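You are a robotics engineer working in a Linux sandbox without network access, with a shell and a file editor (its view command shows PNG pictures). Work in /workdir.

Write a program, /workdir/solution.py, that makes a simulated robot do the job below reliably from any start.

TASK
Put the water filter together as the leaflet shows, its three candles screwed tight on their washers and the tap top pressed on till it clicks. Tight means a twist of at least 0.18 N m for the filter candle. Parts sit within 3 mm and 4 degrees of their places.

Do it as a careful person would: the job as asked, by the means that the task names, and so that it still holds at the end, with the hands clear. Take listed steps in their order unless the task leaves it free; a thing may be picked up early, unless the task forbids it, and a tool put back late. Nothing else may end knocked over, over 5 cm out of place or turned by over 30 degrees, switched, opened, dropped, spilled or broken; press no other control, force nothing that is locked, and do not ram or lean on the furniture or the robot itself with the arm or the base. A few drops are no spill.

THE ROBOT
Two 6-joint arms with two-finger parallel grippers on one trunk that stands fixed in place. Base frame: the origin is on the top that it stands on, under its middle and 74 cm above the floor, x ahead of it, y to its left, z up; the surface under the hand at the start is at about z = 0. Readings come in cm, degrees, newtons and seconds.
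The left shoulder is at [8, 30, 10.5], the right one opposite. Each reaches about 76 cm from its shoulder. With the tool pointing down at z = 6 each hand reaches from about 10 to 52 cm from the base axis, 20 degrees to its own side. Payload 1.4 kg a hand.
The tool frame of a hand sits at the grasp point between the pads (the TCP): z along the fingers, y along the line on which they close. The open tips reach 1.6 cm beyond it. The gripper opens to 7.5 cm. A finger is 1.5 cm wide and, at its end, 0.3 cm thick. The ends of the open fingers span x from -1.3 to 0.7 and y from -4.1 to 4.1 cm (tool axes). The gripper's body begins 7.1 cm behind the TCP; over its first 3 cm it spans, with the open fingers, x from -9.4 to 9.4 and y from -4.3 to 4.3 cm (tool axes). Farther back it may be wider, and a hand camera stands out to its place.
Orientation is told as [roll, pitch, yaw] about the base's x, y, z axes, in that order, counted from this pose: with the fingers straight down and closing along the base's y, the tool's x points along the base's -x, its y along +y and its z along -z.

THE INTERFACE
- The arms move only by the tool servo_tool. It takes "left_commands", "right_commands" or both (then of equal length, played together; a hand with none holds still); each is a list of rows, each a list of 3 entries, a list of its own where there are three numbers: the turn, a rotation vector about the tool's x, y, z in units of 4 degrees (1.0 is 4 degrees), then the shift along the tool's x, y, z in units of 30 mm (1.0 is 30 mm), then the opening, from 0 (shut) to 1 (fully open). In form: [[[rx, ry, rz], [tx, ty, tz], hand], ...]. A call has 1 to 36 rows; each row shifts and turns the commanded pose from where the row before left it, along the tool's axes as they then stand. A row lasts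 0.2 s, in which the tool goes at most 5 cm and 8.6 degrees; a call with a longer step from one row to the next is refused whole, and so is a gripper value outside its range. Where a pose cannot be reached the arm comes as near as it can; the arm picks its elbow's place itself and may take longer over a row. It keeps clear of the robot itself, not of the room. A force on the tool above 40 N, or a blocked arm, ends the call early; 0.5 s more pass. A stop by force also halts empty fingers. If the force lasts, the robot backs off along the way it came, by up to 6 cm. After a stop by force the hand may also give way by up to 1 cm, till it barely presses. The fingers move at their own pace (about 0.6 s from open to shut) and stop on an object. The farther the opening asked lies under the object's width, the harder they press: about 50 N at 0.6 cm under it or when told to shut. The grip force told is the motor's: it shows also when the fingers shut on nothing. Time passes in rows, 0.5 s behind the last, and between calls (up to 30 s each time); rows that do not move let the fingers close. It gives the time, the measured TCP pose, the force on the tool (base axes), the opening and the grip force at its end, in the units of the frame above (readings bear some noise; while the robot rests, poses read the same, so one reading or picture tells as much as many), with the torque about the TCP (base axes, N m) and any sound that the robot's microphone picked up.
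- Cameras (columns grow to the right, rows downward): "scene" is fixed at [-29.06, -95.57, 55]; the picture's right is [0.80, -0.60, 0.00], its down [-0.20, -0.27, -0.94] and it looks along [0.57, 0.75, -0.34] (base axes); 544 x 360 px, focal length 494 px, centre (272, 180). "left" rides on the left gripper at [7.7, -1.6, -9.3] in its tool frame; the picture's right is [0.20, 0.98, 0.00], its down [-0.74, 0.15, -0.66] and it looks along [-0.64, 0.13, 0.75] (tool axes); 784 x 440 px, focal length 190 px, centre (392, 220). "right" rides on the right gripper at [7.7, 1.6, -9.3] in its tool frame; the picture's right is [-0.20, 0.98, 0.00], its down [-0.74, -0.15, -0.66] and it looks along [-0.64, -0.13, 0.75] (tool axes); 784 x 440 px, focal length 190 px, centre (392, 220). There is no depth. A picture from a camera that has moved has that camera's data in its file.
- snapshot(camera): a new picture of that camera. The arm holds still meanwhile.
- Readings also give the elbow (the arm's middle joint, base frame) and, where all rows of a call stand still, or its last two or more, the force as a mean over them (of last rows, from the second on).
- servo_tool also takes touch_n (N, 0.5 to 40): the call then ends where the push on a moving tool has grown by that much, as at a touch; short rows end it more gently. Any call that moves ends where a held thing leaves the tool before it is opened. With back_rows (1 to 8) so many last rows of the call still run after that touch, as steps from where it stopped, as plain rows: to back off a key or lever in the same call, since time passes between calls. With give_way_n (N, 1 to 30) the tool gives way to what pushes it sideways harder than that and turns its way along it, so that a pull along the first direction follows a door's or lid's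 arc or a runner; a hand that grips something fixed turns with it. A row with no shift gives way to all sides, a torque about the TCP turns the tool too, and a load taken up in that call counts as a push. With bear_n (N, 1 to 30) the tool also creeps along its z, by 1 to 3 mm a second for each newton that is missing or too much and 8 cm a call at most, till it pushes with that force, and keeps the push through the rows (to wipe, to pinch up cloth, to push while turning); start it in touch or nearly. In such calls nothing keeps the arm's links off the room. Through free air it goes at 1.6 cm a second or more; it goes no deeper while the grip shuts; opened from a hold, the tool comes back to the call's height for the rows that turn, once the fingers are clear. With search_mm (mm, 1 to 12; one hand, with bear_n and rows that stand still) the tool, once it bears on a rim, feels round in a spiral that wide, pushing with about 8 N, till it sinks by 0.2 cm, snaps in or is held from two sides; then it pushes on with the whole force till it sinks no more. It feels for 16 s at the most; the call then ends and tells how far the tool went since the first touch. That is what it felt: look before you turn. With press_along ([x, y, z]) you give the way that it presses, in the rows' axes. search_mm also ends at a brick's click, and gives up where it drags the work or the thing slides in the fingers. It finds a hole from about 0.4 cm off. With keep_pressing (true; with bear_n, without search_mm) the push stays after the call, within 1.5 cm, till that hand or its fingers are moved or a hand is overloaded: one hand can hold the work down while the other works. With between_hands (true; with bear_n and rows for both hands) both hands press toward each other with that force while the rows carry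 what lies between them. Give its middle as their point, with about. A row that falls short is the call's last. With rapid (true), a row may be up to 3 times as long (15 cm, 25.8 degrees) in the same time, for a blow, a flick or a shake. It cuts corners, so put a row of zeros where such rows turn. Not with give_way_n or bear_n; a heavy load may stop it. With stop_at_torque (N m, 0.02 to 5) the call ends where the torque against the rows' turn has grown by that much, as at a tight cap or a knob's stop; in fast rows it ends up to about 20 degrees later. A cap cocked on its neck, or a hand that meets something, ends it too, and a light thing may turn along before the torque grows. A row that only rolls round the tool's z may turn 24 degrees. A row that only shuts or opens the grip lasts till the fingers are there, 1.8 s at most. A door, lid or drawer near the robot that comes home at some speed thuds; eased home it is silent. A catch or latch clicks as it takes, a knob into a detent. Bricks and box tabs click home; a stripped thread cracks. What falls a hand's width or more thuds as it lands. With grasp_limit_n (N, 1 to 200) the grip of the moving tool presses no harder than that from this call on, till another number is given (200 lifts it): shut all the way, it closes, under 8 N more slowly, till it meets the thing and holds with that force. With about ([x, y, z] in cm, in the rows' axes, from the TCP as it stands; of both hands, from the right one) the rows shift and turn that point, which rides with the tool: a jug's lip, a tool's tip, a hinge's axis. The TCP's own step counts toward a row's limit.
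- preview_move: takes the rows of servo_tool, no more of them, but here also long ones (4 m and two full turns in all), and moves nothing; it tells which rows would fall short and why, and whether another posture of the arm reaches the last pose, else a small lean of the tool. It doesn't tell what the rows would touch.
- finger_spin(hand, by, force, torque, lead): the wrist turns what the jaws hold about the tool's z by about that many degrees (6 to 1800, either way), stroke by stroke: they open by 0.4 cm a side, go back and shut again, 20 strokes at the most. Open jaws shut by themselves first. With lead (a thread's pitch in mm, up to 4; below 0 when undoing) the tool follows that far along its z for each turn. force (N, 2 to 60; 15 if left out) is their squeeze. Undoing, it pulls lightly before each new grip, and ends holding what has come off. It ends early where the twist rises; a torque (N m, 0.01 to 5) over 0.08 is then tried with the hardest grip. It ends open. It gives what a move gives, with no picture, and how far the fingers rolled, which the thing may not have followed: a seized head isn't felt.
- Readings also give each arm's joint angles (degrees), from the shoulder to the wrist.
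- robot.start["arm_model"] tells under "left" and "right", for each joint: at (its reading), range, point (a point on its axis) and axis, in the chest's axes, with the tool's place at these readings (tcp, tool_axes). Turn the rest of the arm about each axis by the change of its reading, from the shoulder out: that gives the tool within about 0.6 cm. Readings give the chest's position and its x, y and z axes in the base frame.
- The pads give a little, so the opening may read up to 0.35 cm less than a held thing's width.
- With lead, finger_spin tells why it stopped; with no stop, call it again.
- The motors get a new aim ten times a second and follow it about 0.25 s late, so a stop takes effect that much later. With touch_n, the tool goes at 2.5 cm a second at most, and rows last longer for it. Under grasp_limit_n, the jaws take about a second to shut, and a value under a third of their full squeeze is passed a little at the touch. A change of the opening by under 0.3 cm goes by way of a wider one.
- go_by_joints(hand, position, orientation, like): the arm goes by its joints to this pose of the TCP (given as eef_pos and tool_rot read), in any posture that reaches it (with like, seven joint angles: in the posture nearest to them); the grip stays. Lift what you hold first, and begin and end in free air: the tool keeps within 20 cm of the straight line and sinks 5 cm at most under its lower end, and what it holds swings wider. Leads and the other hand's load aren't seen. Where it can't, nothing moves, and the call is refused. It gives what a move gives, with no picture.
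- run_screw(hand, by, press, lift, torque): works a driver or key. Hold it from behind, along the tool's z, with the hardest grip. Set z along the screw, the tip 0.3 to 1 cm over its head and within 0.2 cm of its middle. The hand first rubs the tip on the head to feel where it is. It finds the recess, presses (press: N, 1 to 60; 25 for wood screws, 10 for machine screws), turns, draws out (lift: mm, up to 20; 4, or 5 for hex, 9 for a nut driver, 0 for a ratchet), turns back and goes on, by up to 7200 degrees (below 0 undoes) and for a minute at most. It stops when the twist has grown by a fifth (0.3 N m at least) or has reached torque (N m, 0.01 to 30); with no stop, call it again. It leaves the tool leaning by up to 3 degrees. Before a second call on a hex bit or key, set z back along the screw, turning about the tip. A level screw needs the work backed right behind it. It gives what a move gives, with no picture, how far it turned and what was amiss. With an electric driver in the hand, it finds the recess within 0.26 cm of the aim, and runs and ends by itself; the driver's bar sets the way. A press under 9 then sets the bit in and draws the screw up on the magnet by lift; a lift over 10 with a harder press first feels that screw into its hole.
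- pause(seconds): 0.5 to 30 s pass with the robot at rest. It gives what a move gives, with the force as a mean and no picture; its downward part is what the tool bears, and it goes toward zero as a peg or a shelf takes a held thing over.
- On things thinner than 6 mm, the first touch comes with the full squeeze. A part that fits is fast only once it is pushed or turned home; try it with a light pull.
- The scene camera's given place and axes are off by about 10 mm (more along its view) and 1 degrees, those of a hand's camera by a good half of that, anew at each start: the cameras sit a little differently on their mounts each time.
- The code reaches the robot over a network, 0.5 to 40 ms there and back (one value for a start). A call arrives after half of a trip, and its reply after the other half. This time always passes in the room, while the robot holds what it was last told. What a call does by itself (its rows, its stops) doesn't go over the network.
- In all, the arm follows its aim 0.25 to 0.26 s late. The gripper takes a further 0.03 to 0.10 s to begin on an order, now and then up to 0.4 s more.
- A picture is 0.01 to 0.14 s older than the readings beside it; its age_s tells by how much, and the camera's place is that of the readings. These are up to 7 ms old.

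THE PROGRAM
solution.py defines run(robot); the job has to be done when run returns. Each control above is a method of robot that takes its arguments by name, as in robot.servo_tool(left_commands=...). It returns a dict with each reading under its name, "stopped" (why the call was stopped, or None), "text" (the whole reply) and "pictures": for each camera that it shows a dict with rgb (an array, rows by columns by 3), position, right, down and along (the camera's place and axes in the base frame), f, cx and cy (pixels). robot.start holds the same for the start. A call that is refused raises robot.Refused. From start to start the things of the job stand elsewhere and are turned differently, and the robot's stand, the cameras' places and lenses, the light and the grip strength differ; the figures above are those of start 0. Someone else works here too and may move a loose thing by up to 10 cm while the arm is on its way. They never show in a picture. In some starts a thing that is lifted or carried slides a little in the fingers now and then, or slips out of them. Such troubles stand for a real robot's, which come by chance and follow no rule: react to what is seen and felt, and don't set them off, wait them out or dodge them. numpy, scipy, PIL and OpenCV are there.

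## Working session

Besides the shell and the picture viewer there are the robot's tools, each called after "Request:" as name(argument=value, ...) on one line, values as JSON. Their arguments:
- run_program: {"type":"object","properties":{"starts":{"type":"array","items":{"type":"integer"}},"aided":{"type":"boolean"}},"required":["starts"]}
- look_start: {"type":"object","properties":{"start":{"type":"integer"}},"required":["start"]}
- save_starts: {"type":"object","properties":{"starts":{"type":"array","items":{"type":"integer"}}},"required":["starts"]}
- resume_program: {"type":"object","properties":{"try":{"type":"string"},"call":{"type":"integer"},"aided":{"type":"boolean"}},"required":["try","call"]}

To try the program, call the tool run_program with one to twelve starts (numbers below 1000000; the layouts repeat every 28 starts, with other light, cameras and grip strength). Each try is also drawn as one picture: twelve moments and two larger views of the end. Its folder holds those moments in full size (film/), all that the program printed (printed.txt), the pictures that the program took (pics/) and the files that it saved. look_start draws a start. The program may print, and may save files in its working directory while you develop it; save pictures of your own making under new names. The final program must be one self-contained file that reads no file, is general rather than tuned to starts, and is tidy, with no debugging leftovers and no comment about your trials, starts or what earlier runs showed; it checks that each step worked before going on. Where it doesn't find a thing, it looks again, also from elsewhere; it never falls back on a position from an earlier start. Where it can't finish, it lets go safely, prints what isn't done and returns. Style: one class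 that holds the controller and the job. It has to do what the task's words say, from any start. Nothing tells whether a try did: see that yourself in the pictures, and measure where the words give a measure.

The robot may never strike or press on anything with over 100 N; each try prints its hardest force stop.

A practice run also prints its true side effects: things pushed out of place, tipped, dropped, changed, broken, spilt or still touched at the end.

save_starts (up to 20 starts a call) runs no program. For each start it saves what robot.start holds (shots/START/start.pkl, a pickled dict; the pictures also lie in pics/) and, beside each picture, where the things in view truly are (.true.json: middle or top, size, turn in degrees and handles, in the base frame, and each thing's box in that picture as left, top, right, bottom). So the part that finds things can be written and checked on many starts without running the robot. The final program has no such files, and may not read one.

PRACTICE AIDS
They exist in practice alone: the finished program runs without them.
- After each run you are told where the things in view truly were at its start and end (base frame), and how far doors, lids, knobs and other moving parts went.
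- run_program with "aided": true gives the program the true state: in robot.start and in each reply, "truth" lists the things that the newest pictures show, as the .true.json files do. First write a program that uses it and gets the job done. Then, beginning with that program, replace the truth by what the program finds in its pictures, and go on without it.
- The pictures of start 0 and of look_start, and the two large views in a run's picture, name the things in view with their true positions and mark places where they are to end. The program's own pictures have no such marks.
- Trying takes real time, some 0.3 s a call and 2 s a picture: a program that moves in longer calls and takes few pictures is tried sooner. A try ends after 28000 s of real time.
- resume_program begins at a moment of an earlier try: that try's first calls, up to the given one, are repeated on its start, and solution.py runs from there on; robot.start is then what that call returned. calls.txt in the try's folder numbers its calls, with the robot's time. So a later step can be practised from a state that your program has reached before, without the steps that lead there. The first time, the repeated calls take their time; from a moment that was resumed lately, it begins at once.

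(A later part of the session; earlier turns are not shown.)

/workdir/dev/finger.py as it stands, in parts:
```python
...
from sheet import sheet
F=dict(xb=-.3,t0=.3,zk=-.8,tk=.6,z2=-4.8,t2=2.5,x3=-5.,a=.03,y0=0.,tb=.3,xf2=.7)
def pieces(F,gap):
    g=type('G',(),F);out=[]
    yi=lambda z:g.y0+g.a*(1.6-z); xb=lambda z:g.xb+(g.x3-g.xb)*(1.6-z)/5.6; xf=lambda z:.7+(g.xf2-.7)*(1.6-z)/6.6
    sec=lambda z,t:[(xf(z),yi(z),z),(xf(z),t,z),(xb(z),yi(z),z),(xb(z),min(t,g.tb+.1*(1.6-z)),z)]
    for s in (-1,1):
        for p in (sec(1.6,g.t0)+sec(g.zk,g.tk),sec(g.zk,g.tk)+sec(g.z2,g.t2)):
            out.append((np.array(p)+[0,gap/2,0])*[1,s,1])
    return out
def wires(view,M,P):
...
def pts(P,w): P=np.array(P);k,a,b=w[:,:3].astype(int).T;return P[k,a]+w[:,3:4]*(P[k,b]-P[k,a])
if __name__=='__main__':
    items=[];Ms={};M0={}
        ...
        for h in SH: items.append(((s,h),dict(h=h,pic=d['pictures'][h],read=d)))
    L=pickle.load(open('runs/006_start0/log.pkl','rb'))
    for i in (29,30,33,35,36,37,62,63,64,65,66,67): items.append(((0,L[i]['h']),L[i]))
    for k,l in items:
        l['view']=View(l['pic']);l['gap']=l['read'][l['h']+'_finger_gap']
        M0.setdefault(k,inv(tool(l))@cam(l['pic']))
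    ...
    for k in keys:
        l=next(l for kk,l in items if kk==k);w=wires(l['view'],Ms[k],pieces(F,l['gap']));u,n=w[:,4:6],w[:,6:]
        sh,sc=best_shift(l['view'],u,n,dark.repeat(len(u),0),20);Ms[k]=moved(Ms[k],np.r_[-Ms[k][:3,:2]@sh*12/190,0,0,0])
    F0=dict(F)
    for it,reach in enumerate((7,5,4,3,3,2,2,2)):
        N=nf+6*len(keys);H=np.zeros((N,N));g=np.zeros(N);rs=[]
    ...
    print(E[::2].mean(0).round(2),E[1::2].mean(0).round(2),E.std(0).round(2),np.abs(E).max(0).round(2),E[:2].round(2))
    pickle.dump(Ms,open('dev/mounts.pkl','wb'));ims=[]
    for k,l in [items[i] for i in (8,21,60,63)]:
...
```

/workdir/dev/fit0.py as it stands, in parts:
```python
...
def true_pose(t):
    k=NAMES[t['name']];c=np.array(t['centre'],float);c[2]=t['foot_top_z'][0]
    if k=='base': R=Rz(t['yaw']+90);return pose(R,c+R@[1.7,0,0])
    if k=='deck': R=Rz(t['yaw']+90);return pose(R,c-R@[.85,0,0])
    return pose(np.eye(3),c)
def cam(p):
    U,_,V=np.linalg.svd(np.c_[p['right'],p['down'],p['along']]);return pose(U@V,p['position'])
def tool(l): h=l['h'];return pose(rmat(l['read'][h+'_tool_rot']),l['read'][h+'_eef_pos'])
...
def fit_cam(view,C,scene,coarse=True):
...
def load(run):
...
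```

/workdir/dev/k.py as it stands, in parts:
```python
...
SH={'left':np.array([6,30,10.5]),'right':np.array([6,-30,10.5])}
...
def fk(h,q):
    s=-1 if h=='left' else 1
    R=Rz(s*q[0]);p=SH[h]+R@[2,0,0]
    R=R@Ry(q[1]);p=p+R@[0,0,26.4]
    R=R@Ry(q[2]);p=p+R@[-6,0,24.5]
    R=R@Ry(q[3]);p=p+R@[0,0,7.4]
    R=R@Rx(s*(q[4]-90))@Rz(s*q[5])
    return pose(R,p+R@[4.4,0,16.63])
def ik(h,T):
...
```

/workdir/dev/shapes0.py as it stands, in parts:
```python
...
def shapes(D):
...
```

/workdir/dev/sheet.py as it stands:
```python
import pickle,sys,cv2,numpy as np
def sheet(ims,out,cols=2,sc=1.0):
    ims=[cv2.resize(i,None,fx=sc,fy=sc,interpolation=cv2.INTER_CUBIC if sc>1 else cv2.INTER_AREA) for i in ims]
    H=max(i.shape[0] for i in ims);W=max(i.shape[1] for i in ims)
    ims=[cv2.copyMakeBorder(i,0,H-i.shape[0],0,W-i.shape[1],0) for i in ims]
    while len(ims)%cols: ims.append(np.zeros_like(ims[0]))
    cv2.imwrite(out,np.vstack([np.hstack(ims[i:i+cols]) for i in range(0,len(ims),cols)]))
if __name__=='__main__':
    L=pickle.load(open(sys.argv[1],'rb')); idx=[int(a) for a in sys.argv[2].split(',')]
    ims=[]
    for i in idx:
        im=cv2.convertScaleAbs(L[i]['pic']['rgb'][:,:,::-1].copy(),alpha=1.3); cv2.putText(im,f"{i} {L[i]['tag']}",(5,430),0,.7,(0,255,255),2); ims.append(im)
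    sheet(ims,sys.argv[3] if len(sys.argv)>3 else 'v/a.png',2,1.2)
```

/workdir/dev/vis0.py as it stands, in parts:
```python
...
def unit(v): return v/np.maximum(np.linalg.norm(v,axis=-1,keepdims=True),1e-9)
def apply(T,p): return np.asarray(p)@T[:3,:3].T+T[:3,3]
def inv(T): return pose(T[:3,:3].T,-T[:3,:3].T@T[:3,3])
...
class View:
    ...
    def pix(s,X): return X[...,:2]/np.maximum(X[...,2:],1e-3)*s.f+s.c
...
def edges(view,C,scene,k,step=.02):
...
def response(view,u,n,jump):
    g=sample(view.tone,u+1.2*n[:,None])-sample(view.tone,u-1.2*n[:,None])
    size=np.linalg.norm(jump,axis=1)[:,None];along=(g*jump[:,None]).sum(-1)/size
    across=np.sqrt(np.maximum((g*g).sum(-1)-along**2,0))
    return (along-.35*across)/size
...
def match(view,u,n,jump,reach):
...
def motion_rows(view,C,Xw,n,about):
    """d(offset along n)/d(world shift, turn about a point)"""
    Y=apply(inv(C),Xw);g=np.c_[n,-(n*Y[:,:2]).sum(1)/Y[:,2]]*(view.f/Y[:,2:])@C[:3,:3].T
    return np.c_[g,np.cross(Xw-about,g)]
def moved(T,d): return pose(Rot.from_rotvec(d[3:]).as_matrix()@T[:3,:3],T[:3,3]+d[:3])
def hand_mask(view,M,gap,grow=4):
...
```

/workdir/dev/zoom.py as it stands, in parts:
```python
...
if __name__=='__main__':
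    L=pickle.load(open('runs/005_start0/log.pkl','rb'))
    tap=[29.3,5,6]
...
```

View /workdir/v/a.png

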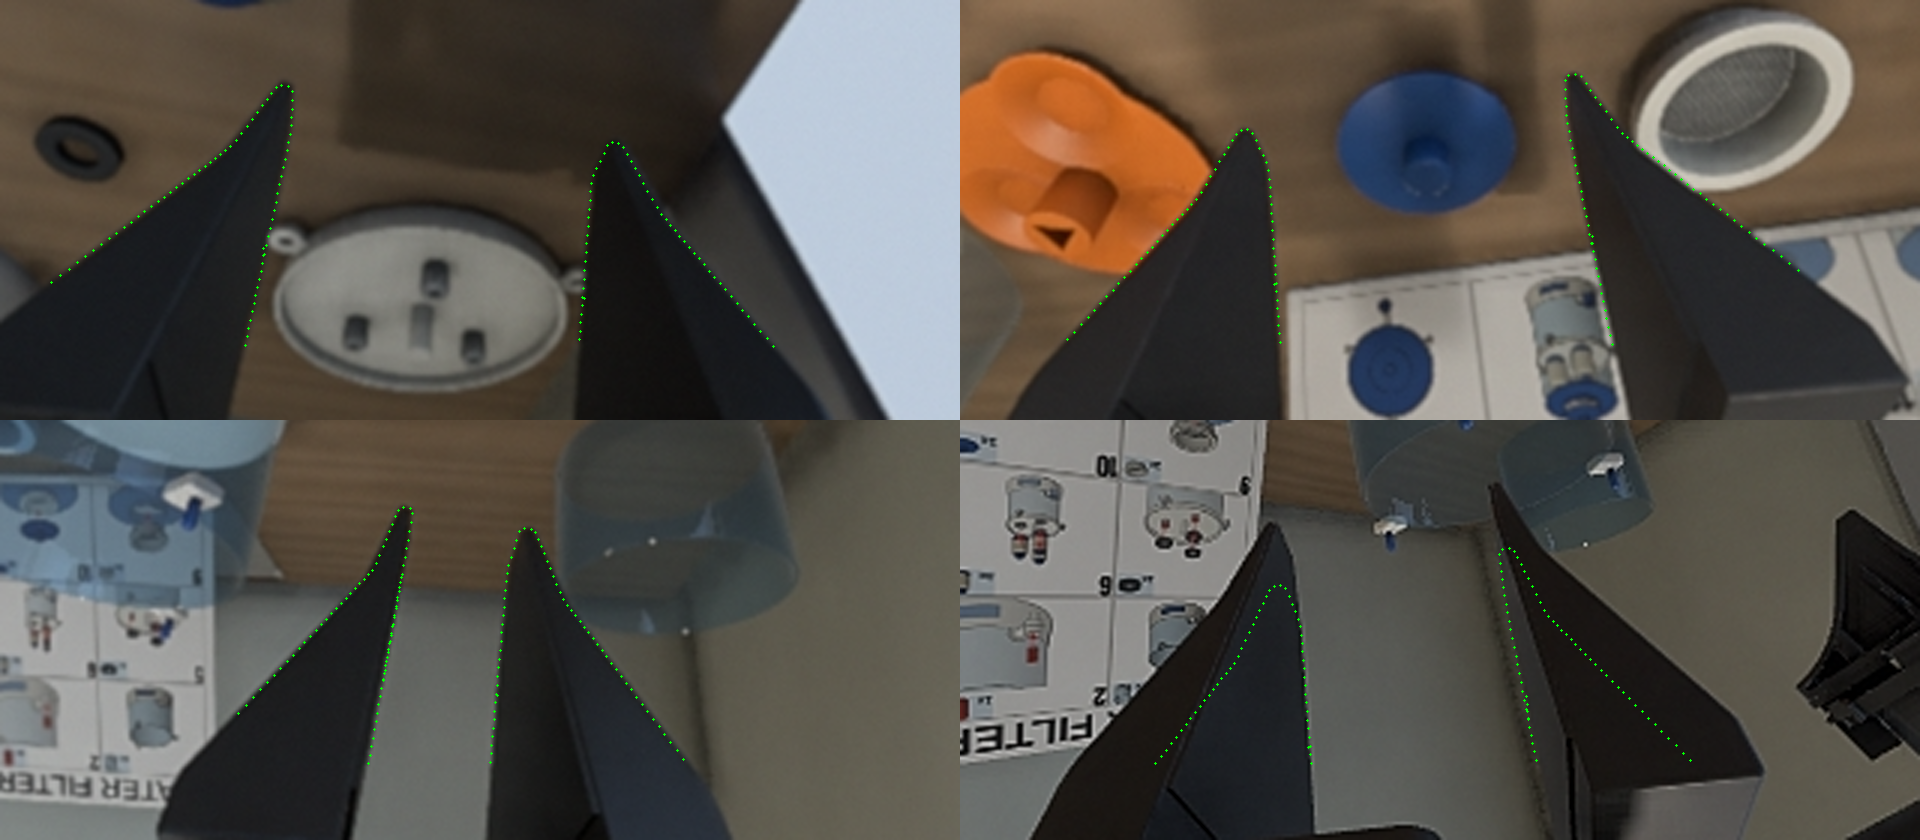

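```bash
cd /workdir; python3 - <<'E'
s=open('dev/finger.py').read()
s=s.replace("F=dict(xb=-.3,t0=.3,zk=-.8,tk=.6,z2=-4.8,t2=2.5,x3=-5.,a=.03,y0=0.,tb=.3,xf2=.7)","F=dict(xb=-.48,t0=.26,zk=-.66,tk=.56,z2=-4.9,t2=2.25,x3=-5.45,a=.04,y0=-.05,xf2=.72)").replace("min(t,g.tb+.1*(1.6-z))","min(t,.26+.1*(1.6-z))")
a=s.index("        l=next(l for kk");b=s.index("    F0=dict(F)")
s=s[:a]+'''        l=next(l for kk,l in items if kk==k);w=wires(l['view'],Ms[k],pieces(F,l['gap']));n=w[:,6:];X=pts(pieces(F,l['gap']),w)
        G=np.stack(np.meshgrid(np.arange(-1.3,1.31,.1),np.arange(-1.3,1.31,.1),np.arange(-1.5,1.51,.3)),-1).reshape(-1,3)
        U=l['view'].pix(apply(inv(Ms[k]),X)[:,None]-G);sc=np.clip(response(l['view'],U,n,dark.repeat(len(n),0)),-.1,.5).mean(0)
        Ms[k]=moved(Ms[k],np.r_[Ms[k][:3,:3]@G[sc.argmax()],0,0,0]);print(round(sc.max()*2,2),end=' ')
'''+s[b:]
s=s.replace("(7,5,4,3,3,2,2,2)","(3,3,2,2,2)")
open('dev/finger.py','w').write(s)
E
python3 dev/finger.py | tail -5
cat > dev/ba.py <<'E'
import pickle,sys,time,json,os
from fit0 import *
import scipy.sparse as sp, scipy.sparse.linalg as spl
def locate(b,X):
    o=X[:,None]-b[:,:3];z=(o*b[:,3:6]).sum(-1);w=o-z[...,None]*b[:,3:6];r=np.linalg.norm(w,axis=-1)
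    d=b[:,8:10]-b[:,6:8];s=(((r-b[:,6])*d[:,0]+(z-b[:,7])*d[:,1])/((d*d).sum(1)+1e-12)).clip(0,1)
    k=np.hypot(r-b[:,6]-s*d[:,0],z-b[:,7]-s*d[:,1]).argmin(1);i=np.arange(len(X))
    return k,s[i,k][:,None],unit(w[i,k])
def rebuild(b,k,s,w): b=b[k];return b[:,:3]+w*(b[:,6:7]+s*(b[:,8:9]-b[:,6:7]))+b[:,3:6]*(b[:,7:8]+s*(b[:,9:10]-b[:,7:8]))
def run_ba(L,D,free,reaches,objs,sig_cam=(.4,.02)):
    D0=dict(D);keys=list(objs);nd=len(free);no=3*len(keys)
    for reach in reaches:
        S=shapes(D);SP={p:shapes({**D,p:D[p]+1e-3}) for p in free};N=nd+no+6*len(L);H=np.zeros((N,N));g=np.zeros(N);res={}
        for i,l in enumerate(L):
            ks=l['keys'];scene=[(S[k[0]],objs[k][0]) for k in ks];v=l['view'];C=l['C'];Hc=np.zeros((6,6))
            for j,k in enumerate(ks):
                X,u,n,jump=edges(v,C,scene,j)
                if len(u)<6: continue
                off,ok=match(v,u,n,jump,reach);T=objs[k][0];Xw=apply(T,X)
                res.setdefault(k[0],[]).extend(np.where(ok,off,np.nan))
                if ok.mean()<.4: continue
                R=motion_rows(v,C,Xw,n,T[:3,3]);loc=locate(S[k[0]],X);X0=rebuild(S[k[0]],*loc)
                ps=[a for a,p in enumerate(free) if not np.array_equal(SP[p][k[0]],S[k[0]])]
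                J=np.c_[np.array([((rebuild(SP[free[a]][k[0]],*loc)-X0)@T[:3,:3].T*R[:,:3]).sum(1)*1e3 for a in ps]).reshape(-1,len(u)).T,R[:,[0,1,5]],-motion_rows(v,C,Xw,n,C[:3,3])]
                idx=np.r_[ps,nd+3*keys.index(k)+np.arange(3),nd+no+6*i+np.arange(6)].astype(int)
                wt=ok/(1+(off/(reach/3))**2)/.7**2;H[np.ix_(idx,idx)]+=J.T@(J*wt[:,None]);g[idx]+=J.T@(wt*off);Hc+=J[:,-6:].T@(J[:,-6:]*wt[:,None])
            l['H']=Hc
        dif=lambda A,B:np.r_[A[:3,3]-B[:3,3],Rot.from_matrix(A[:3,:3]@B[:3,:3].T).as_rotvec()]
        pr=np.r_[[1/.3**2]*nd,np.tile([1/.02**2]*2+[1/.005**2],len(keys)),np.tile([1/sig_cam[0]**2]*3+[1/sig_cam[1]**2]*3,len(L))]
        x0=np.r_[[D0[p]-D[p] for p in free],np.concatenate([dif(objs[k][1],objs[k][0])[[0,1,5]] for k in keys]),np.concatenate([dif(l['prior'],l['C']) for l in L])]
        d=np.linalg.solve(H+np.diag(pr),g+pr*x0)*(1.3 if reach<4 else 1)
        for a,p in enumerate(free):D[p]+=d[a]
        for a,k in enumerate(keys): e=d[nd+3*a:nd+3*a+3];objs[k][0]=moved(objs[k][0],np.r_[e[:2],0,0,0,e[2]])
        for i,l in enumerate(L): l['C']=moved(l['C'],d[nd+no+6*i:nd+no+6*i+6])
        print(reach,{k:(round(float(np.nanmedian(np.abs(r))),2),round(float(np.isfinite(r).mean()),2)) for k,r in res.items()},flush=True)
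    sd=np.sqrt(np.diag(np.linalg.inv(H+np.diag(pr))))
    print(' '.join(f'{p}={D[p]:.2f}'+('?' if sd[a]>.05 else '') for a,p in enumerate(free)))
    for k in keys: print(k,(dif(objs[k][0],objs[k][1])[[0,1,5]]*[1,1,57.3]).round(2),end=';')
def prep(runs,Ms,start=0):
    L=[];objs={}
    for r in runs:
        for l in load(r):
            if any(t['tilt']>1 for t in l['things'].values()): continue
            l['keys']=[]
            for k,t in l['things'].items():
                kk=(k[0],tuple(t['centre']));l['keys'].append(kk);objs.setdefault(kk,[true_pose(t),true_pose(t)])
            l['M']=Ms[(start,l['h'])];hand_mask(l['view'],l['M'],l['read'][l['h']+'_finger_gap'],4)
            l['C0']=cam(l['pic']);L.append(l)
    return L,objs
if __name__=='__main__':
    Ms=pickle.load(open('dev/mounts.pkl','rb'));L,objs=prep(['005_start0','006_start0'],Ms)
    D.update(b_R=8.7,b_r=8.1,b_tx=12.2)
    S=shapes(D)
    for h in SH:
        E=[]
        for l in L:
            if l['h']==h and l['tag'] in('hi','up','base'):
                C,H=fit_cam(l['view'],l['C0'],[(S[k[0]],objs[k][0]) for k in l['keys']]);e=inv(l['C0'])@C;E.append(np.r_[e[:3,3],Rot.from_matrix(e[:3,:3]).as_rotvec()])
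        e=np.median(E,0);print(h,e,np.median(np.abs(E-e),0))
        for l in L:
            if l['h']==h: l['prior']=l['C0']@moved(np.eye(4),e);l['C']=fit_cam(l['view'],l['prior'],[(S[k[0]],objs[k][0]) for k in l['keys']])[0]
    run_ba(L,D,list(D),(6,5,4,4,3,3,2.5,2.5,2,2),objs)
    for l in L: l.pop('view')
    pickle.dump((L,objs,D),open('dev/ba.pkl','wb'))
E
time python3 dev/ba.py
```

```text
0.195 {'xb': -0.51, 't0': 0.25, 'zk': -0.69, 'tk': 0.55, 'z2': -4.91, 't2': 2.22, 'x3': -5.45, 'a': 0.04, 'y0': -0.05, 'xf2': 0.78}
0.188 {'xb': -0.51, 't0': 0.25, 'zk': -0.7, 'tk': 0.56, 'z2': -4.91, 't2': 2.22, 'x3': -5.47, 'a': 0.04, 'y0': -0.05, 'xf2': 0.78}
0.182 {'xb': -0.51, 't0': 0.25, 'zk': -0.71, 'tk': 0.56, 'z2': -4.91, 't2': 2.23, 'x3': -5.47, 'a': 0.04, 'y0': -0.05, 'xf2': 0.77}
[ 0.19 -0.01  0.2  -0.04  0.03  0.12] [-0.01  0.02  0.26 -0.18 -0.04 -0.05] [0.4  0.27 0.46 0.3  0.18 0.23] [1.06 0.71 1.14 0.89 0.45 0.61] [[-0.38 -0.01  0.35  0.08  0.17  0.48]
 [-0.5   0.36 -0.16 -0.64 -0.13 -0.61]]
left [ 0.02695823  0.00357348  0.10622434  0.00592299 -0.01609588  0.04868036] [0.07123762 0.04826333 0.11043706 0.00439607 0.00279491 0.00188114]
right [ 0.10347858  0.55159409 -0.25212546  0.03185862  0.03950267 -0.0117684 ] [0.07140323 0.16777944 0.04875686 0.00496588 0.00187134 0.00441707]
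6 {'base': (0.92, 0.88), 'deck': (0.67, 0.93), 'tank': (0.45, 0.94), 'candle': (0.46, 0.88), 'strainer': (0.48, 0.87), 'lid': (0.83, 0.93), 'cap': (0.35, 0.97), 'washer': (0.36, 0.99), 'tap top': (0.92, 0.93), 'seal': (0.2, 1.0)}
5 {'base': (0.49, 0.89), 'deck': (0.26, 0.93), 'tank': (0.4, 0.95), 'candle': (0.27, 0.87), 'strainer': (0.23, 0.86), 'lid': (0.27, 0.94), 'cap': (0.21, 0.98), 'washer': (0.17, 0.98), 'tap top': (0.21, 0.94), 'seal': (0.19, 1.0)}
4 {'base': (0.42, 0.89), 'deck': (0.21, 0.93), 'tank': (0.39, 0.94), 'candle': (0.23, 0.87), 'strainer': (0.19, 0.79), 'lid': (0.3, 0.93), 'cap': (0.18, 0.99), 'washer': (0.17, 0.98), 'tap top': (0.21, 0.94), 'seal': (0.18, 1.0)}
4 {'base': (0.4, 0.89), 'deck': (0.21, 0.93), 'tank': (0.38, 0.95), 'candle': (0.22, 0.87), 'strainer': (0.2, 0.84), 'lid': (0.29, 0.93), 'cap': (0.17, 0.99), 'washer': (0.18, 0.98), 'tap top': (0.19, 0.94), 'seal': (0.17, 1.0)}
3 {'base': (0.4, 0.88), 'deck': (0.2, 0.92), 'tank': (0.38, 0.94), 'candle': (0.22, 0.86), 'strainer': (0.19, 0.83), 'lid': (0.29, 0.93), 'cap': (0.16, 0.99), 'washer': (0.17, 0.98), 'tap top': (0.19, 0.93), 'seal': (0.16, 1.0)}
3 {'base': (0.4, 0.88), 'deck': (0.2, 0.92), 'tank': (0.37, 0.94), 'candle': (0.21, 0.86), 'strainer': (0.18, 0.84), 'lid': (0.27, 0.93), 'cap': (0.13, 0.99), 'washer': (0.17, 0.98), 'tap top': (0.19, 0.93), 'seal': (0.15, 1.0)}
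2.5 {'base': (0.4, 0.88), 'deck': (0.19, 0.92), 'tank': (0.37, 0.94), 'candle': (0.21, 0.86), 'strainer': (0.17, 0.79), 'lid': (0.26, 0.92), 'cap': (0.14, 0.99), 'washer': (0.17, 0.98), 'tap top': (0.19, 0.93), 'seal': (0.14, 1.0)}
2.5 {'base': (0.4, 0.88), 'deck': (0.19, 0.92), 'tank': (0.36, 0.94), 'candle': (0.21, 0.86), 'strainer': (0.17, 0.8), 'lid': (0.25, 0.93), 'cap': (0.12, 0.98), 'washer': (0.16, 0.98), 'tap top': (0.18, 0.93), 'seal': (0.15, 1.0)}
2 {'base': (0.39, 0.87), 'deck': (0.19, 0.91), 'tank': (0.36, 0.94), 'candle': (0.2, 0.85), 'strainer': (0.16, 0.79), 'lid': (0.23, 0.92), 'cap': (0.13, 0.98), 'washer': (0.16, 0.98), 'tap top': (0.18, 0.92), 'seal': (0.14, 1.0)}
2 {'base': (0.39, 0.87), 'deck': (0.18, 0.91), 'tank': (0.36, 0.94), 'candle': (0.2, 0.85), 'strainer': (0.16, 0.79), 'lid': (0.22, 0.92), 'cap': (0.11, 0.98), 'washer': (0.16, 0.98), 'tap top': (0.17, 0.92), 'seal': (0.14, 1.0)}
seal_r=0.64 seal_h=2.51 top_r=1.49 top_h=2.61 top_b=0.72? top_H=3.13 c_fr=2.36 c_fh=1.17 c_r=2.29 c_h=6.14 c_r2=1.99 c_h2=6.75 c_k=1.37 c_H=8.34 w_R=1.80 w_r=0.89 w_h=0.66 d_R=8.39 d_z0=0.65 d_h=2.07 d_fl=1.10 d_sr=4.20 d_s=0.81 d_sh=2.83 d_p=0.69 d_ph=4.14 d_er=9.30 d_eR=0.85 d_ei=0.40 d_e0=0.76 d_e1=1.14 b_R=8.55 b_r=8.05 b_h=4.95 b_wr=7.96 b_H=15.93 b_pr=9.32 b_p=0.28 b_p0=15.94 b_pH=17.35 b_tx=12.23 b_tH=8.07 b_tr=1.11 b_ti=0.73 b_tf=1.36 b_tz=6.92 b_t1=5.55 b_t0=4.13 b_pz=6.10 b_pp=0.64 b_fl=1.26 t_R=7.89 t_h=11.14 l_R=8.16 l_z0=0.60 l_z1=0.89 l_z2=1.30? l_c=4.00 l_ci=3.62 l_h=2.57 s_r=3.30 s_R=3.99 s_z=1.73 s_h=2.72 s_i=3.21 s_fl=0.46 p_R=4.09 p_z0=0.81 p_z1=0.88 p_k=1.06 p_h=2.88 p_z2=1.10?
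('base', (39.7, 5.0, 8.8)) [0.09 0.01 0.02];('seal', (14.9, 20.3, 1.3)) [-0.06  0.01 -0.  ];('deck', (33.4, 37.1, 2.1)) [-0.04 -0.04 -0.14];('washer', (31.2, -11.0, 0.4)) [-0.01 -0.03  0.  ];('washer', (11.5, 5.6, 0.4)) [-0.01  0.01  0.  ];('washer', (15.1, -2.4, 0.4)) [-0.01 -0.01 -0.  ];('tank', (58.7, 30.9, 5.6)) [-0.02  0.02  0.  ];('lid', (30.5, -25.5, 1.4)) [ 0.   -0.03  0.  ];('strainer', (47.4, -11.7, 1.4)) [-0.01 -0.03  0.  ];('cap', (46.6, -24.1, 1.5)) [-0.02  0.   -0.  ];('candle', (26.1, 19.4, 4.2)) [ 0.01 -0.01  0.  ];('candle', (21.0, 8.3, 4.2)) [-0.07 -0.01  0.  ];('candle', (12.6, -11.6, 4.2)) [-0.01  0.03 -0.  ];('tap top', (20.7, -4.2, 1.6)) [-0.01  0.03 -0.  ];('tank', (54.0, 38.7, 5.6)) [ 0.04 -0.   -0.  ];('base', (39.2, 7.4, 8.8)) [0.02 0.01 0.14];('base', (39.8, 6.7, 8.8)) [ 0.08  0.07 -0.45];
real	1m9.905s
user	1m9.064s
sys	0m0.700s
```

```bash
cd /workdir; cat > dev/err.py <<'E'
import pickle
from fit0 import *
np.set_printoptions(linewidth=200,suppress=True,precision=2)
L,objs,D=pickle.load(open('dev/ba.pkl','rb'))
def jac(h,q):
    T=fk(h,q);J=np.zeros((6,6))
    for i in range(6):
        B=fk(h,q+np.eye(6)[i]*1e-3);J[:3,i]=(B[:3,3]-T[:3,3])*1e3;J[3:,i]=np.degrees(Rot.from_matrix(B[:3,:3]@T[:3,:3].T).as_rotvec())*1e3
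    return J
for l in L:
    h=l['h'];G=l['C']@inv(l['M']);T=tool(l);q=ik(h,T);cov=np.linalg.inv(l['H']*2+1e-3*np.eye(6));sd=np.sqrt(np.diag(cov))
    e=np.r_[G[:3,3]-T[:3,3],np.degrees(Rot.from_matrix(G[:3,:3]@T[:3,:3].T).as_rotvec())]
    qq=ik(h,G)
    if sd[:3].max()<.07 and qq is not None: print(h[0],q.round(0),'world',e,'dq',qq-q)
E
python3 dev/err.py
```

```text
l [-13.  18.  84.  73.  89.  -8.] world [-0.17 -0.19  0.24  0.48  0.16 -1.99] dq [ 0.62 -0.46  0.08  0.44  0.38 -1.4 ]
l [-12.  11. 101.  58.  88. -12.] world [-0.3   0.01  0.25  0.32  0.47 -1.77] dq [ 0.15 -0.36 -0.13  0.92  0.13 -1.66]
l [-28. -32. 148.  23.  71. -21.] world [-0.35 -0.21 -0.08  1.08  0.3  -1.17] dq [ 0.5  -1.1   0.52  0.76  0.39 -1.29]
l [-15.  13.  81.  76.  93.  15.] world [-0.3  -0.07  0.19  0.17  0.05 -1.86] dq [ 0.14 -0.64  0.36  0.2  -0.12 -1.73]
l [ 0. -3. 75. 73. 90. -0.] world [-0.4   0.11  0.02  1.34  0.09 -1.34] dq [ 0.3  -0.72  0.58  0.24  0.51 -1.62]
l [32. 26. 40. 85. 89. -3.] world [-0.23  0.16 -0.03  1.94 -0.64 -1.24] dq [ 0.73 -0.18  0.17  0.52  1.47 -1.43]
l [33. -4. 91. 53. 89. -1.] world [-0.31  0.23 -0.12  2.09 -0.96 -1.28] dq [ 0.87 -0.56  0.62  0.32  1.49 -1.76]
l [34. 34. 33. 77. 89. -1.] world [-0.13  0.18 -0.08  2.14 -0.62 -1.21] dq [ 0.55  0.51 -0.99  1.2   1.36 -1.75]
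l [ 34. -34. 121.  38.  89.  -1.] world [-0.37  0.22 -0.3   2.52 -0.94 -0.73] dq [ 1.6  -0.57  0.49  0.74  2.22 -1.62]
l [48. 10. 73. 85. 91.  3.] world [ 0.02  0.1  -0.05  1.52 -0.75 -1.77] dq [ 0.75  0.42 -0.38  0.56  1.33 -1.32]
l [48. 11. 90. 69. 93. 17.] world [ 0.01  0.14  0.12  1.48 -0.46 -2.13] dq [ 0.6   0.54 -0.91  1.06  1.08 -1.73]
l [ 51.   4. 102.  57. 100.  30.] world [ 0.04  0.23 -0.07  2.22 -0.42 -1.63] dq [ 0.55  0.88 -0.89  1.21  1.33 -1.54]
l [44. -9. 96. 73. 92.  4.] world [-0.13  0.1   0.01  1.82 -0.9  -1.69] dq [ 1.28  0.2  -0.25  0.64  1.68 -1.03]
l [ 29.  -9. 111.  68.  91.   8.] world [-0.14  0.1   0.12  1.5  -0.27 -1.92] dq [ 1.1   0.07 -0.31  0.69  1.28 -1.05]
l [ 45. -10. 114.  75.  90.   0.] world [ 0.16  0.12  0.08  1.24 -0.66 -1.71] dq [ 0.81  0.41 -0.43  0.42  1.35 -0.9 ]
l [ 45. -14.  90.  75.  92.   4.] world [-0.15  0.15 -0.18  2.11 -0.84 -1.67] dq [ 1.27  0.18  0.07  0.59  1.62 -1.36]
r [ 4.  4. 82. 74. 91.  3.] world [-0.37 -0.05 -0.    1.36  1.65  1.71] dq [-0.94  0.73 -1.02  1.86 -2.23 -2.03]
r [  9.   5. 105.  59.  91.   4.] world [-0.21 -0.15  0.14  1.3   1.75  1.38] dq [-1.    0.9  -1.27  1.91 -1.91 -2.1 ]
r [ 20. -52. 162.  22. 102.  10.] world [-0.39 -0.19 -0.7  -0.9   1.93  2.04] dq [-1.61  0.74  0.35  0.56 -2.57 -2.65]
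r [ 9.  2. 99. 59. 93.  9.] world [-0.25 -0.12 -0.01  1.1   1.44  1.93] dq [-0.96  0.55 -0.73  1.35 -2.19 -2.3 ]
r [11. 31. 74. 60. 90.  1.] world [-0.24 -0.4   0.04  1.08  1.91  1.41] dq [-1.02  1.05 -1.83  2.49 -1.95 -2.01]
r [ 12.  -1. 137. -11.  92.   1.] world [-0.32 -0.32 -0.62 -0.77  1.92  2.19] dq [-1.13  0.58 -0.48  1.91 -2.46 -2.26]
r [14. 12. 93. 49. 90. -1.] world [-0.2  -0.39 -0.09  0.52  1.53  1.69] dq [-1.07  0.64 -0.91  1.67 -1.94 -2.16]
r [23. 30. 78. 51. 93.  7.] world [-0.26 -0.54 -0.09  0.27  2.27  1.78] dq [-1.03  0.94 -1.53  2.54 -1.97 -2.29]
r [21. 11. 88. 65. 91.  6.] world [-0.27 -0.16  0.09  0.41  1.93  1.73] dq [-0.61  0.93 -1.42  2.14 -1.59 -2.02]
r [ 35.  18. 102.  55.  91.  15.] world [-0.13 -0.55  0.12 -0.02  2.3   1.32] dq [-1.12  0.84 -1.17  2.21 -1.45 -2.33]
r [ 41. -16. 145.  12.  97.   9.] world [-0.27 -0.72 -0.49 -1.31  1.76  1.74] dq [-1.61  0.33 -0.03  1.63 -2.18 -2.57]
r [33. -1. 97. 69. 91.  3.] world [-0.27 -0.27  0.04 -0.16  1.62  1.68] dq [-0.61  0.55 -0.73  1.62 -1.29 -2.04]
r [ 65. -17. 116.  72.  90.  -0.] world [-0.06 -0.68 -0.17 -1.69  1.55  1.24] dq [-1.11  0.62  0.01  1.58 -1.01 -2.22]
r [57. 10. 90. 60. 91.  2.] world [-0.13 -0.81 -0.4  -1.85  1.64  1.96] dq [-0.8   0.61 -0.17  2.   -1.21 -2.5 ]
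r [ 55.  -5. 124.  21.  93.   4.] world [-0.22 -0.89 -0.75 -2.48  1.21  2.29] dq [-0.98  0.45  0.1   2.07 -1.69 -2.83]
r [ 46. -13.  93.  60.  91.   0.] world [-0.37 -0.46 -0.49 -1.6   1.05  2.13] dq [-0.52  0.15  0.17  1.57 -1.37 -2.3 ]
r [ 58.  -5. 100.  10.  89.  -0.] world [-0.01 -0.55 -1.35 -3.18 -0.62  1.8 ] dq [-0.73 -0.13  1.07  1.54 -1.81 -2.83]
l [ 30. -32. 104.  49. 107.  10.] world [-0.54  0.02 -0.26  2.43 -0.35 -0.84] dq [ 2.08 -0.78  0.8   0.52  2.25 -1.33]
l [ 12. -18.  87.  76.  91.   2.] world [-0.34  0.13  0.05  1.56 -0.36 -1.16] dq [ 0.86 -0.65  0.29  0.31  1.14 -1.17]
l [36. -9. 81. 78. 88. -3.] world [-0.24  0.18 -0.05  1.83 -0.92 -1.38] dq [ 1.2  -0.32  0.27  0.41  1.66 -1.15]
l [56. -3. 79. 79. 88. -3.] world [-0.11  0.19 -0.22  1.83 -1.49 -1.49] dq [ 1.28 -0.    0.39  0.34  1.96 -1.13]
l [34. 12. 71. 75. 89. -1.] world [-0.24  0.11  0.05  1.79 -0.68 -1.64] dq [ 0.9  -0.13 -0.04  0.6   1.46 -1.38]
l [31. 12. 71. 76. 97. 20.] world [-0.33 -0.04  0.03  1.77 -0.23 -2.1 ] dq [ 1.05  0.03 -0.17  0.67  1.16 -1.56]
l [ 31.  16.  67.  75.  78. -26.] world [-0.12  0.11  0.06  1.69 -0.92 -1.5 ] dq [ 0.76 -0.02 -0.26  0.65  1.5  -1.44]
l [33. 20. 59. 76. 89. -2.] world [-0.16  0.21  0.04  1.72 -0.7  -1.58] dq [ 0.56 -0.19  0.06  0.48  1.23 -1.69]
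l [34. 24. 56. 72. 89. -1.] world [-0.14  0.27 -0.11  2.15 -0.42 -1.36] dq [ 0.52  0.22 -0.29  0.92  1.4  -1.68]
l [32.  1. 96. 38. 88. -2.] world [-0.32  0.14 -0.16  2.28 -0.82 -1.24] dq [ 0.86 -0.34  0.41  0.5   1.42 -1.93]
l [ 29. -12.  98.  55.  86.  -5.] world [-0.35  0.14 -0.13  2.12 -0.81 -1.31] dq [ 1.12 -0.49  0.44  0.47  1.61 -1.58]
l [ 26. -26. 121.  35.  84.  -6.] world [-0.35  0.09 -0.22  2.28 -0.84 -0.95] dq [ 1.39 -0.54  0.47  0.52  1.9  -1.55]
l [ 33. -22. 119.  35. 108.  15.] world [-0.4   0.19 -0.15  2.5  -0.14 -1.16] dq [ 1.05 -0.35  0.33  0.73  1.38 -1.75]
l [39. -7. 90. 72. 90. -1.] world [-0.15  0.27 -0.05  1.79 -0.97 -1.18] dq [ 0.94 -0.3   0.29  0.39  1.72 -1.05]
l [ 49.  -7. 111.  43. 104.  20.] world [-0.19  0.33 -0.16  2.28 -0.67 -1.46] dq [ 0.71  0.04  0.12  0.72  1.27 -1.75]
l [ 53.   2. 106.  49. 117.  47.] world [-0.19  0.29 -0.13  2.46 -0.19 -1.39] dq [ 0.66  0.46 -0.24  0.96  1.22 -1.47]
l [ 46.  -8. 101.  63.  97.  14.] world [-0.19  0.11 -0.08  2.02 -0.77 -1.73] dq [ 1.21  0.24 -0.13  0.65  1.59 -1.26]
l [ 47.  -4. 108.  80.  90.   2.] world [ 0.27  0.08  0.06  0.86 -0.85 -1.6 ] dq [ 0.57  0.31 -0.42  0.15  1.29 -0.92]
l [ 57.   2. 107.  81.  90.  -3.] world [ 0.28  0.    0.    0.82 -0.69 -1.74] dq [ 0.56  0.57 -0.47  0.2   1.22 -0.98]
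l [ 23. -13. 107.  77.  91.   3.] world [-0.17  0.02  0.1   1.29 -0.07 -1.96] dq [ 1.22  0.08 -0.28  0.63  1.08 -0.92]
l [-10.  17.  86.  73.  89. -10.] world [-0.17 -0.05  0.23  0.57  0.15 -1.82] dq [ 0.46 -0.39  0.    0.45  0.47 -1.4 ]
l [-10.  26.  80.  69.  90.   0.] world [-0.27 -0.1   0.23  0.93  0.21 -1.93] dq [ 0.63 -0.66  0.44  0.26  0.83 -1.39]
l [-14.  -6. 123.  37.  88.  -4.] world [-0.36 -0.19  0.12  0.83  0.56 -1.75] dq [ 0.61 -0.63  0.19  0.82  0.38 -1.43]
l [-17.  -5. 122.  41.  77. -29.] world [-0.26 -0.1   0.14  0.91  0.08 -1.66] dq [ 0.44 -0.68  0.24  0.58  0.38 -1.49]
l [-17. -29. 150.  15.  85.  -5.] world [-0.45 -0.1  -0.07  1.15  0.71 -0.94] dq [ 0.52 -0.97  0.34  1.09  0.64 -1.22]
l [-7.  2. 95. 63. 91.  3.] world [-0.28 -0.    0.16  0.84  0.15 -1.65] dq [ 0.34 -0.55  0.19  0.38  0.35 -1.52]
l [ 4. 24. 74. 52. 92.  4.] world [-0.25  0.09  0.01  1.97  0.28 -1.73] dq [ 0.49 -0.24  0.24  0.35  1.08 -2.04]
l [ 0.  2. 83. 55. 90.  0.] world [-0.49  0.12 -0.08  1.37 -0.2  -1.18] dq [ 0.19 -1.33  1.67 -0.53  0.41 -1.64]
l [ 26.  13.  63.  64.  67. -25.] world [-0.13  0.21 -0.11  1.85 -1.22 -1.03] dq [ 0.51 -0.27  0.16  0.59  1.35 -1.96]
l [ 39.  13.  64.  64. 113.  26.] world [-0.35  0.07 -0.09  2.58 -0.11 -1.21] dq [ 0.91  0.16 -0.16  0.88  1.41 -1.67]
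l [33.  9. 70. 56. 90.  0.] world [-0.37  0.09 -0.16  2.54 -0.61 -0.98] dq [ 1.05 -0.09  0.02  0.92  1.81 -1.67]
l [ 17. -21.  91.  70.  88.  -2.] world [-0.42  0.06 -0.04  1.92 -0.5  -1.3 ] dq [ 1.43 -0.69  0.4   0.43  1.6  -1.17]
l [ 13. -18.  93.  79.  91.   3.] world [-0.35  0.01  0.08  1.43 -0.06 -1.69] dq [ 1.2  -0.34 -0.05  0.65  1.06 -1.04]
l [ 13. -18.  93.  79.  91.   3.] world [-0.34  0.03  0.08  1.43 -0.09 -1.7 ] dq [ 1.13 -0.37 -0.02  0.61  1.04 -1.1 ]
l [ 13. -18.  93.  79.  91.   3.] world [-0.34  0.03  0.08  1.49 -0.1  -1.63] dq [ 1.19 -0.37 -0.02  0.62  1.15 -1.01]
r [ 4.  4. 83. 73. 91.  3.] world [-0.39 -0.11  0.17  1.18  1.6   1.53] dq [-0.93  0.73 -1.41  2.21 -2.   -1.92]
r [ 12. -18.  87.  77.  91.   2.] world [-0.48 -0.07 -0.18  0.22  1.61  1.99] dq [-1.01  0.32 -0.44  1.65 -2.13 -2.18]
r [36. -9. 81. 79. 88. -3.] world [-0.42 -0.41 -0.24 -0.92  1.52  1.77] dq [-0.66  0.32 -0.27  1.82 -1.3  -2.06]
r [56. -4. 80. 79. 88. -3.] world [-0.28 -0.63 -0.38 -1.68  1.25  1.78] dq [-0.52  0.26  0.19  1.72 -1.02 -2.06]
r [41. 17. 66. 72. 88. -4.] world [-0.28 -0.57 -0.29 -1.06  1.72  1.89] dq [-0.68  0.6  -0.6   2.08 -1.32 -2.24]
r [43. 27. 54. 70. 89. -2.] world [-0.18 -0.68 -0.44 -1.3   1.5   1.88] dq [-0.75  0.47 -0.29  1.88 -1.32 -2.28]
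r [43. 33. 46. 66. 89. -2.] world [-0.19 -0.68 -0.6  -1.65  1.58  2.04] dq [-0.7   0.78 -0.75  2.32 -1.42 -2.35]
r [ 39.  -6. 107.  30.  86.  -4.] world [-0.38 -0.53 -0.68 -1.98  1.05  2.16] dq [-0.6   0.24  0.02  2.02 -1.49 -2.5 ]
r [37. -4. 94. 60. 89. -3.] world [-0.38 -0.39 -0.29 -1.04  1.64  2.12] dq [-0.58  0.56 -0.48  1.95 -1.46 -2.29]
r [ 41.  -6. 132.   9.  87.  -3.] world [-0.2  -0.93 -0.67 -1.82  1.45  1.96] dq [-1.54  0.36 -0.04  2.15 -2.07 -2.87]
r [ 47.  -3. 127.  15.  76. -15.] world [ 0.02 -1.02 -0.57 -1.56  0.9   1.75] dq [-1.63  0.3  -0.02  2.25 -1.83 -2.99]
r [33.  0. 96. 69. 91.  3.] world [-0.31 -0.38 -0.08 -0.24  2.14  1.76] dq [-0.85  0.78 -0.72  1.87 -1.58 -2.3 ]
r [ 12.  -4. 121.  43.  91.   2.] world [-0.33 -0.13 -0.02  0.76  1.91  1.77] dq [-0.91  0.8  -0.94  1.87 -1.92 -2.17]
r [11. 17. 95. 63. 90.  1.] world [-0.13 -0.06  0.16  1.39  1.41  1.46] dq [-0.7   0.73 -1.21  1.64 -1.78 -2.03]
r [ 14. -36. 143.  41.  93.   3.] world [-0.37 -0.15 -0.26  0.27  1.78  1.87] dq [-1.51  0.7  -0.26  1.16 -2.34 -2.53]
r [14. 27. 64. 81. 91.  4.] world [-0.16 -0.16  0.12  1.11  1.63  1.34] dq [-0.73  1.09 -1.82  2.04 -1.71 -1.87]
r [ 9. 34. 74. 59. 91. -1.] world [-0.18 -0.13  0.16  1.21  2.11  1.63] dq [-0.7   1.51 -2.83  3.23 -1.99 -1.95]
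r [21. 34. 78. 45. 86. -2.] world [-0.23 -0.58 -0.09  0.15  2.03  1.61] dq [-0.99  0.94 -1.64  2.71 -1.75 -2.11]
r [23. 11. 86. 67. 88.  2.] world [ 0.08 -0.28  0.5   0.62  1.07  1.56] dq [-1.    0.9  -2.28  2.23 -1.67 -2.18]
r [ 52.   8. 108.  56.  85.  -9.] world [ 0.04 -0.79 -0.11 -1.05  1.94  1.07] dq [-1.34  0.77 -0.5   2.   -1.14 -2.3 ]
r [60. 19. 82. 80. 86. -6.] world [ 0.18 -0.53 -0.15 -0.88  1.55  1.03] dq [-0.94  0.69 -0.24  1.25 -0.83 -2.01]
r [37. -4. 88. 69. 83. -7.] world [-0.37 -0.44 -0.17 -0.89  1.47  1.85] dq [-0.61  0.52 -0.58  2.07 -1.21 -2.17]
r [ 30. -10.  83.  71.  77. -11.] world [-0.37 -0.29 -0.26 -0.9   1.21  2.07] dq [-0.57  0.62 -0.62  2.05 -1.37 -2.32]
r [ 30. -10.  83.  71.  77. -11.] world [-0.42 -0.34 -0.25 -0.77  1.21  2.02] dq [-0.66  0.4  -0.44  2.   -1.49 -2.29]
r [ 30. -10.  83.  71.  77. -11.] world [-0.43 -0.37 -0.25 -0.77  1.18  2.02] dq [-0.73  0.34 -0.38  2.   -1.52 -2.35]
r [ 30. -10.  83.  71.  77. -11.] world [-0.42 -0.35 -0.25 -0.78  1.19  2.02] dq [-0.68  0.38 -0.42  2.   -1.49 -2.32]
r [ 42.  14.  68.  47.  51. -23.] world [ 0.05 -0.75 -0.69 -1.23  0.38  1.54] dq [-1.02  0.54 -0.34  2.73 -1.51 -2.84]
r [48. -2. 84. 32. 57. -9.] world [-0.08 -0.62 -0.98 -2.   -0.26  1.89] dq [-0.85  0.21  0.16  2.64 -1.84 -3.07]
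r [ 34.  28.  53.  43.  47. -21.] world [ 0.01 -0.72 -0.7  -1.13  0.36  1.73] dq [-0.93  0.9  -1.12  3.24 -1.72 -3.01]
```

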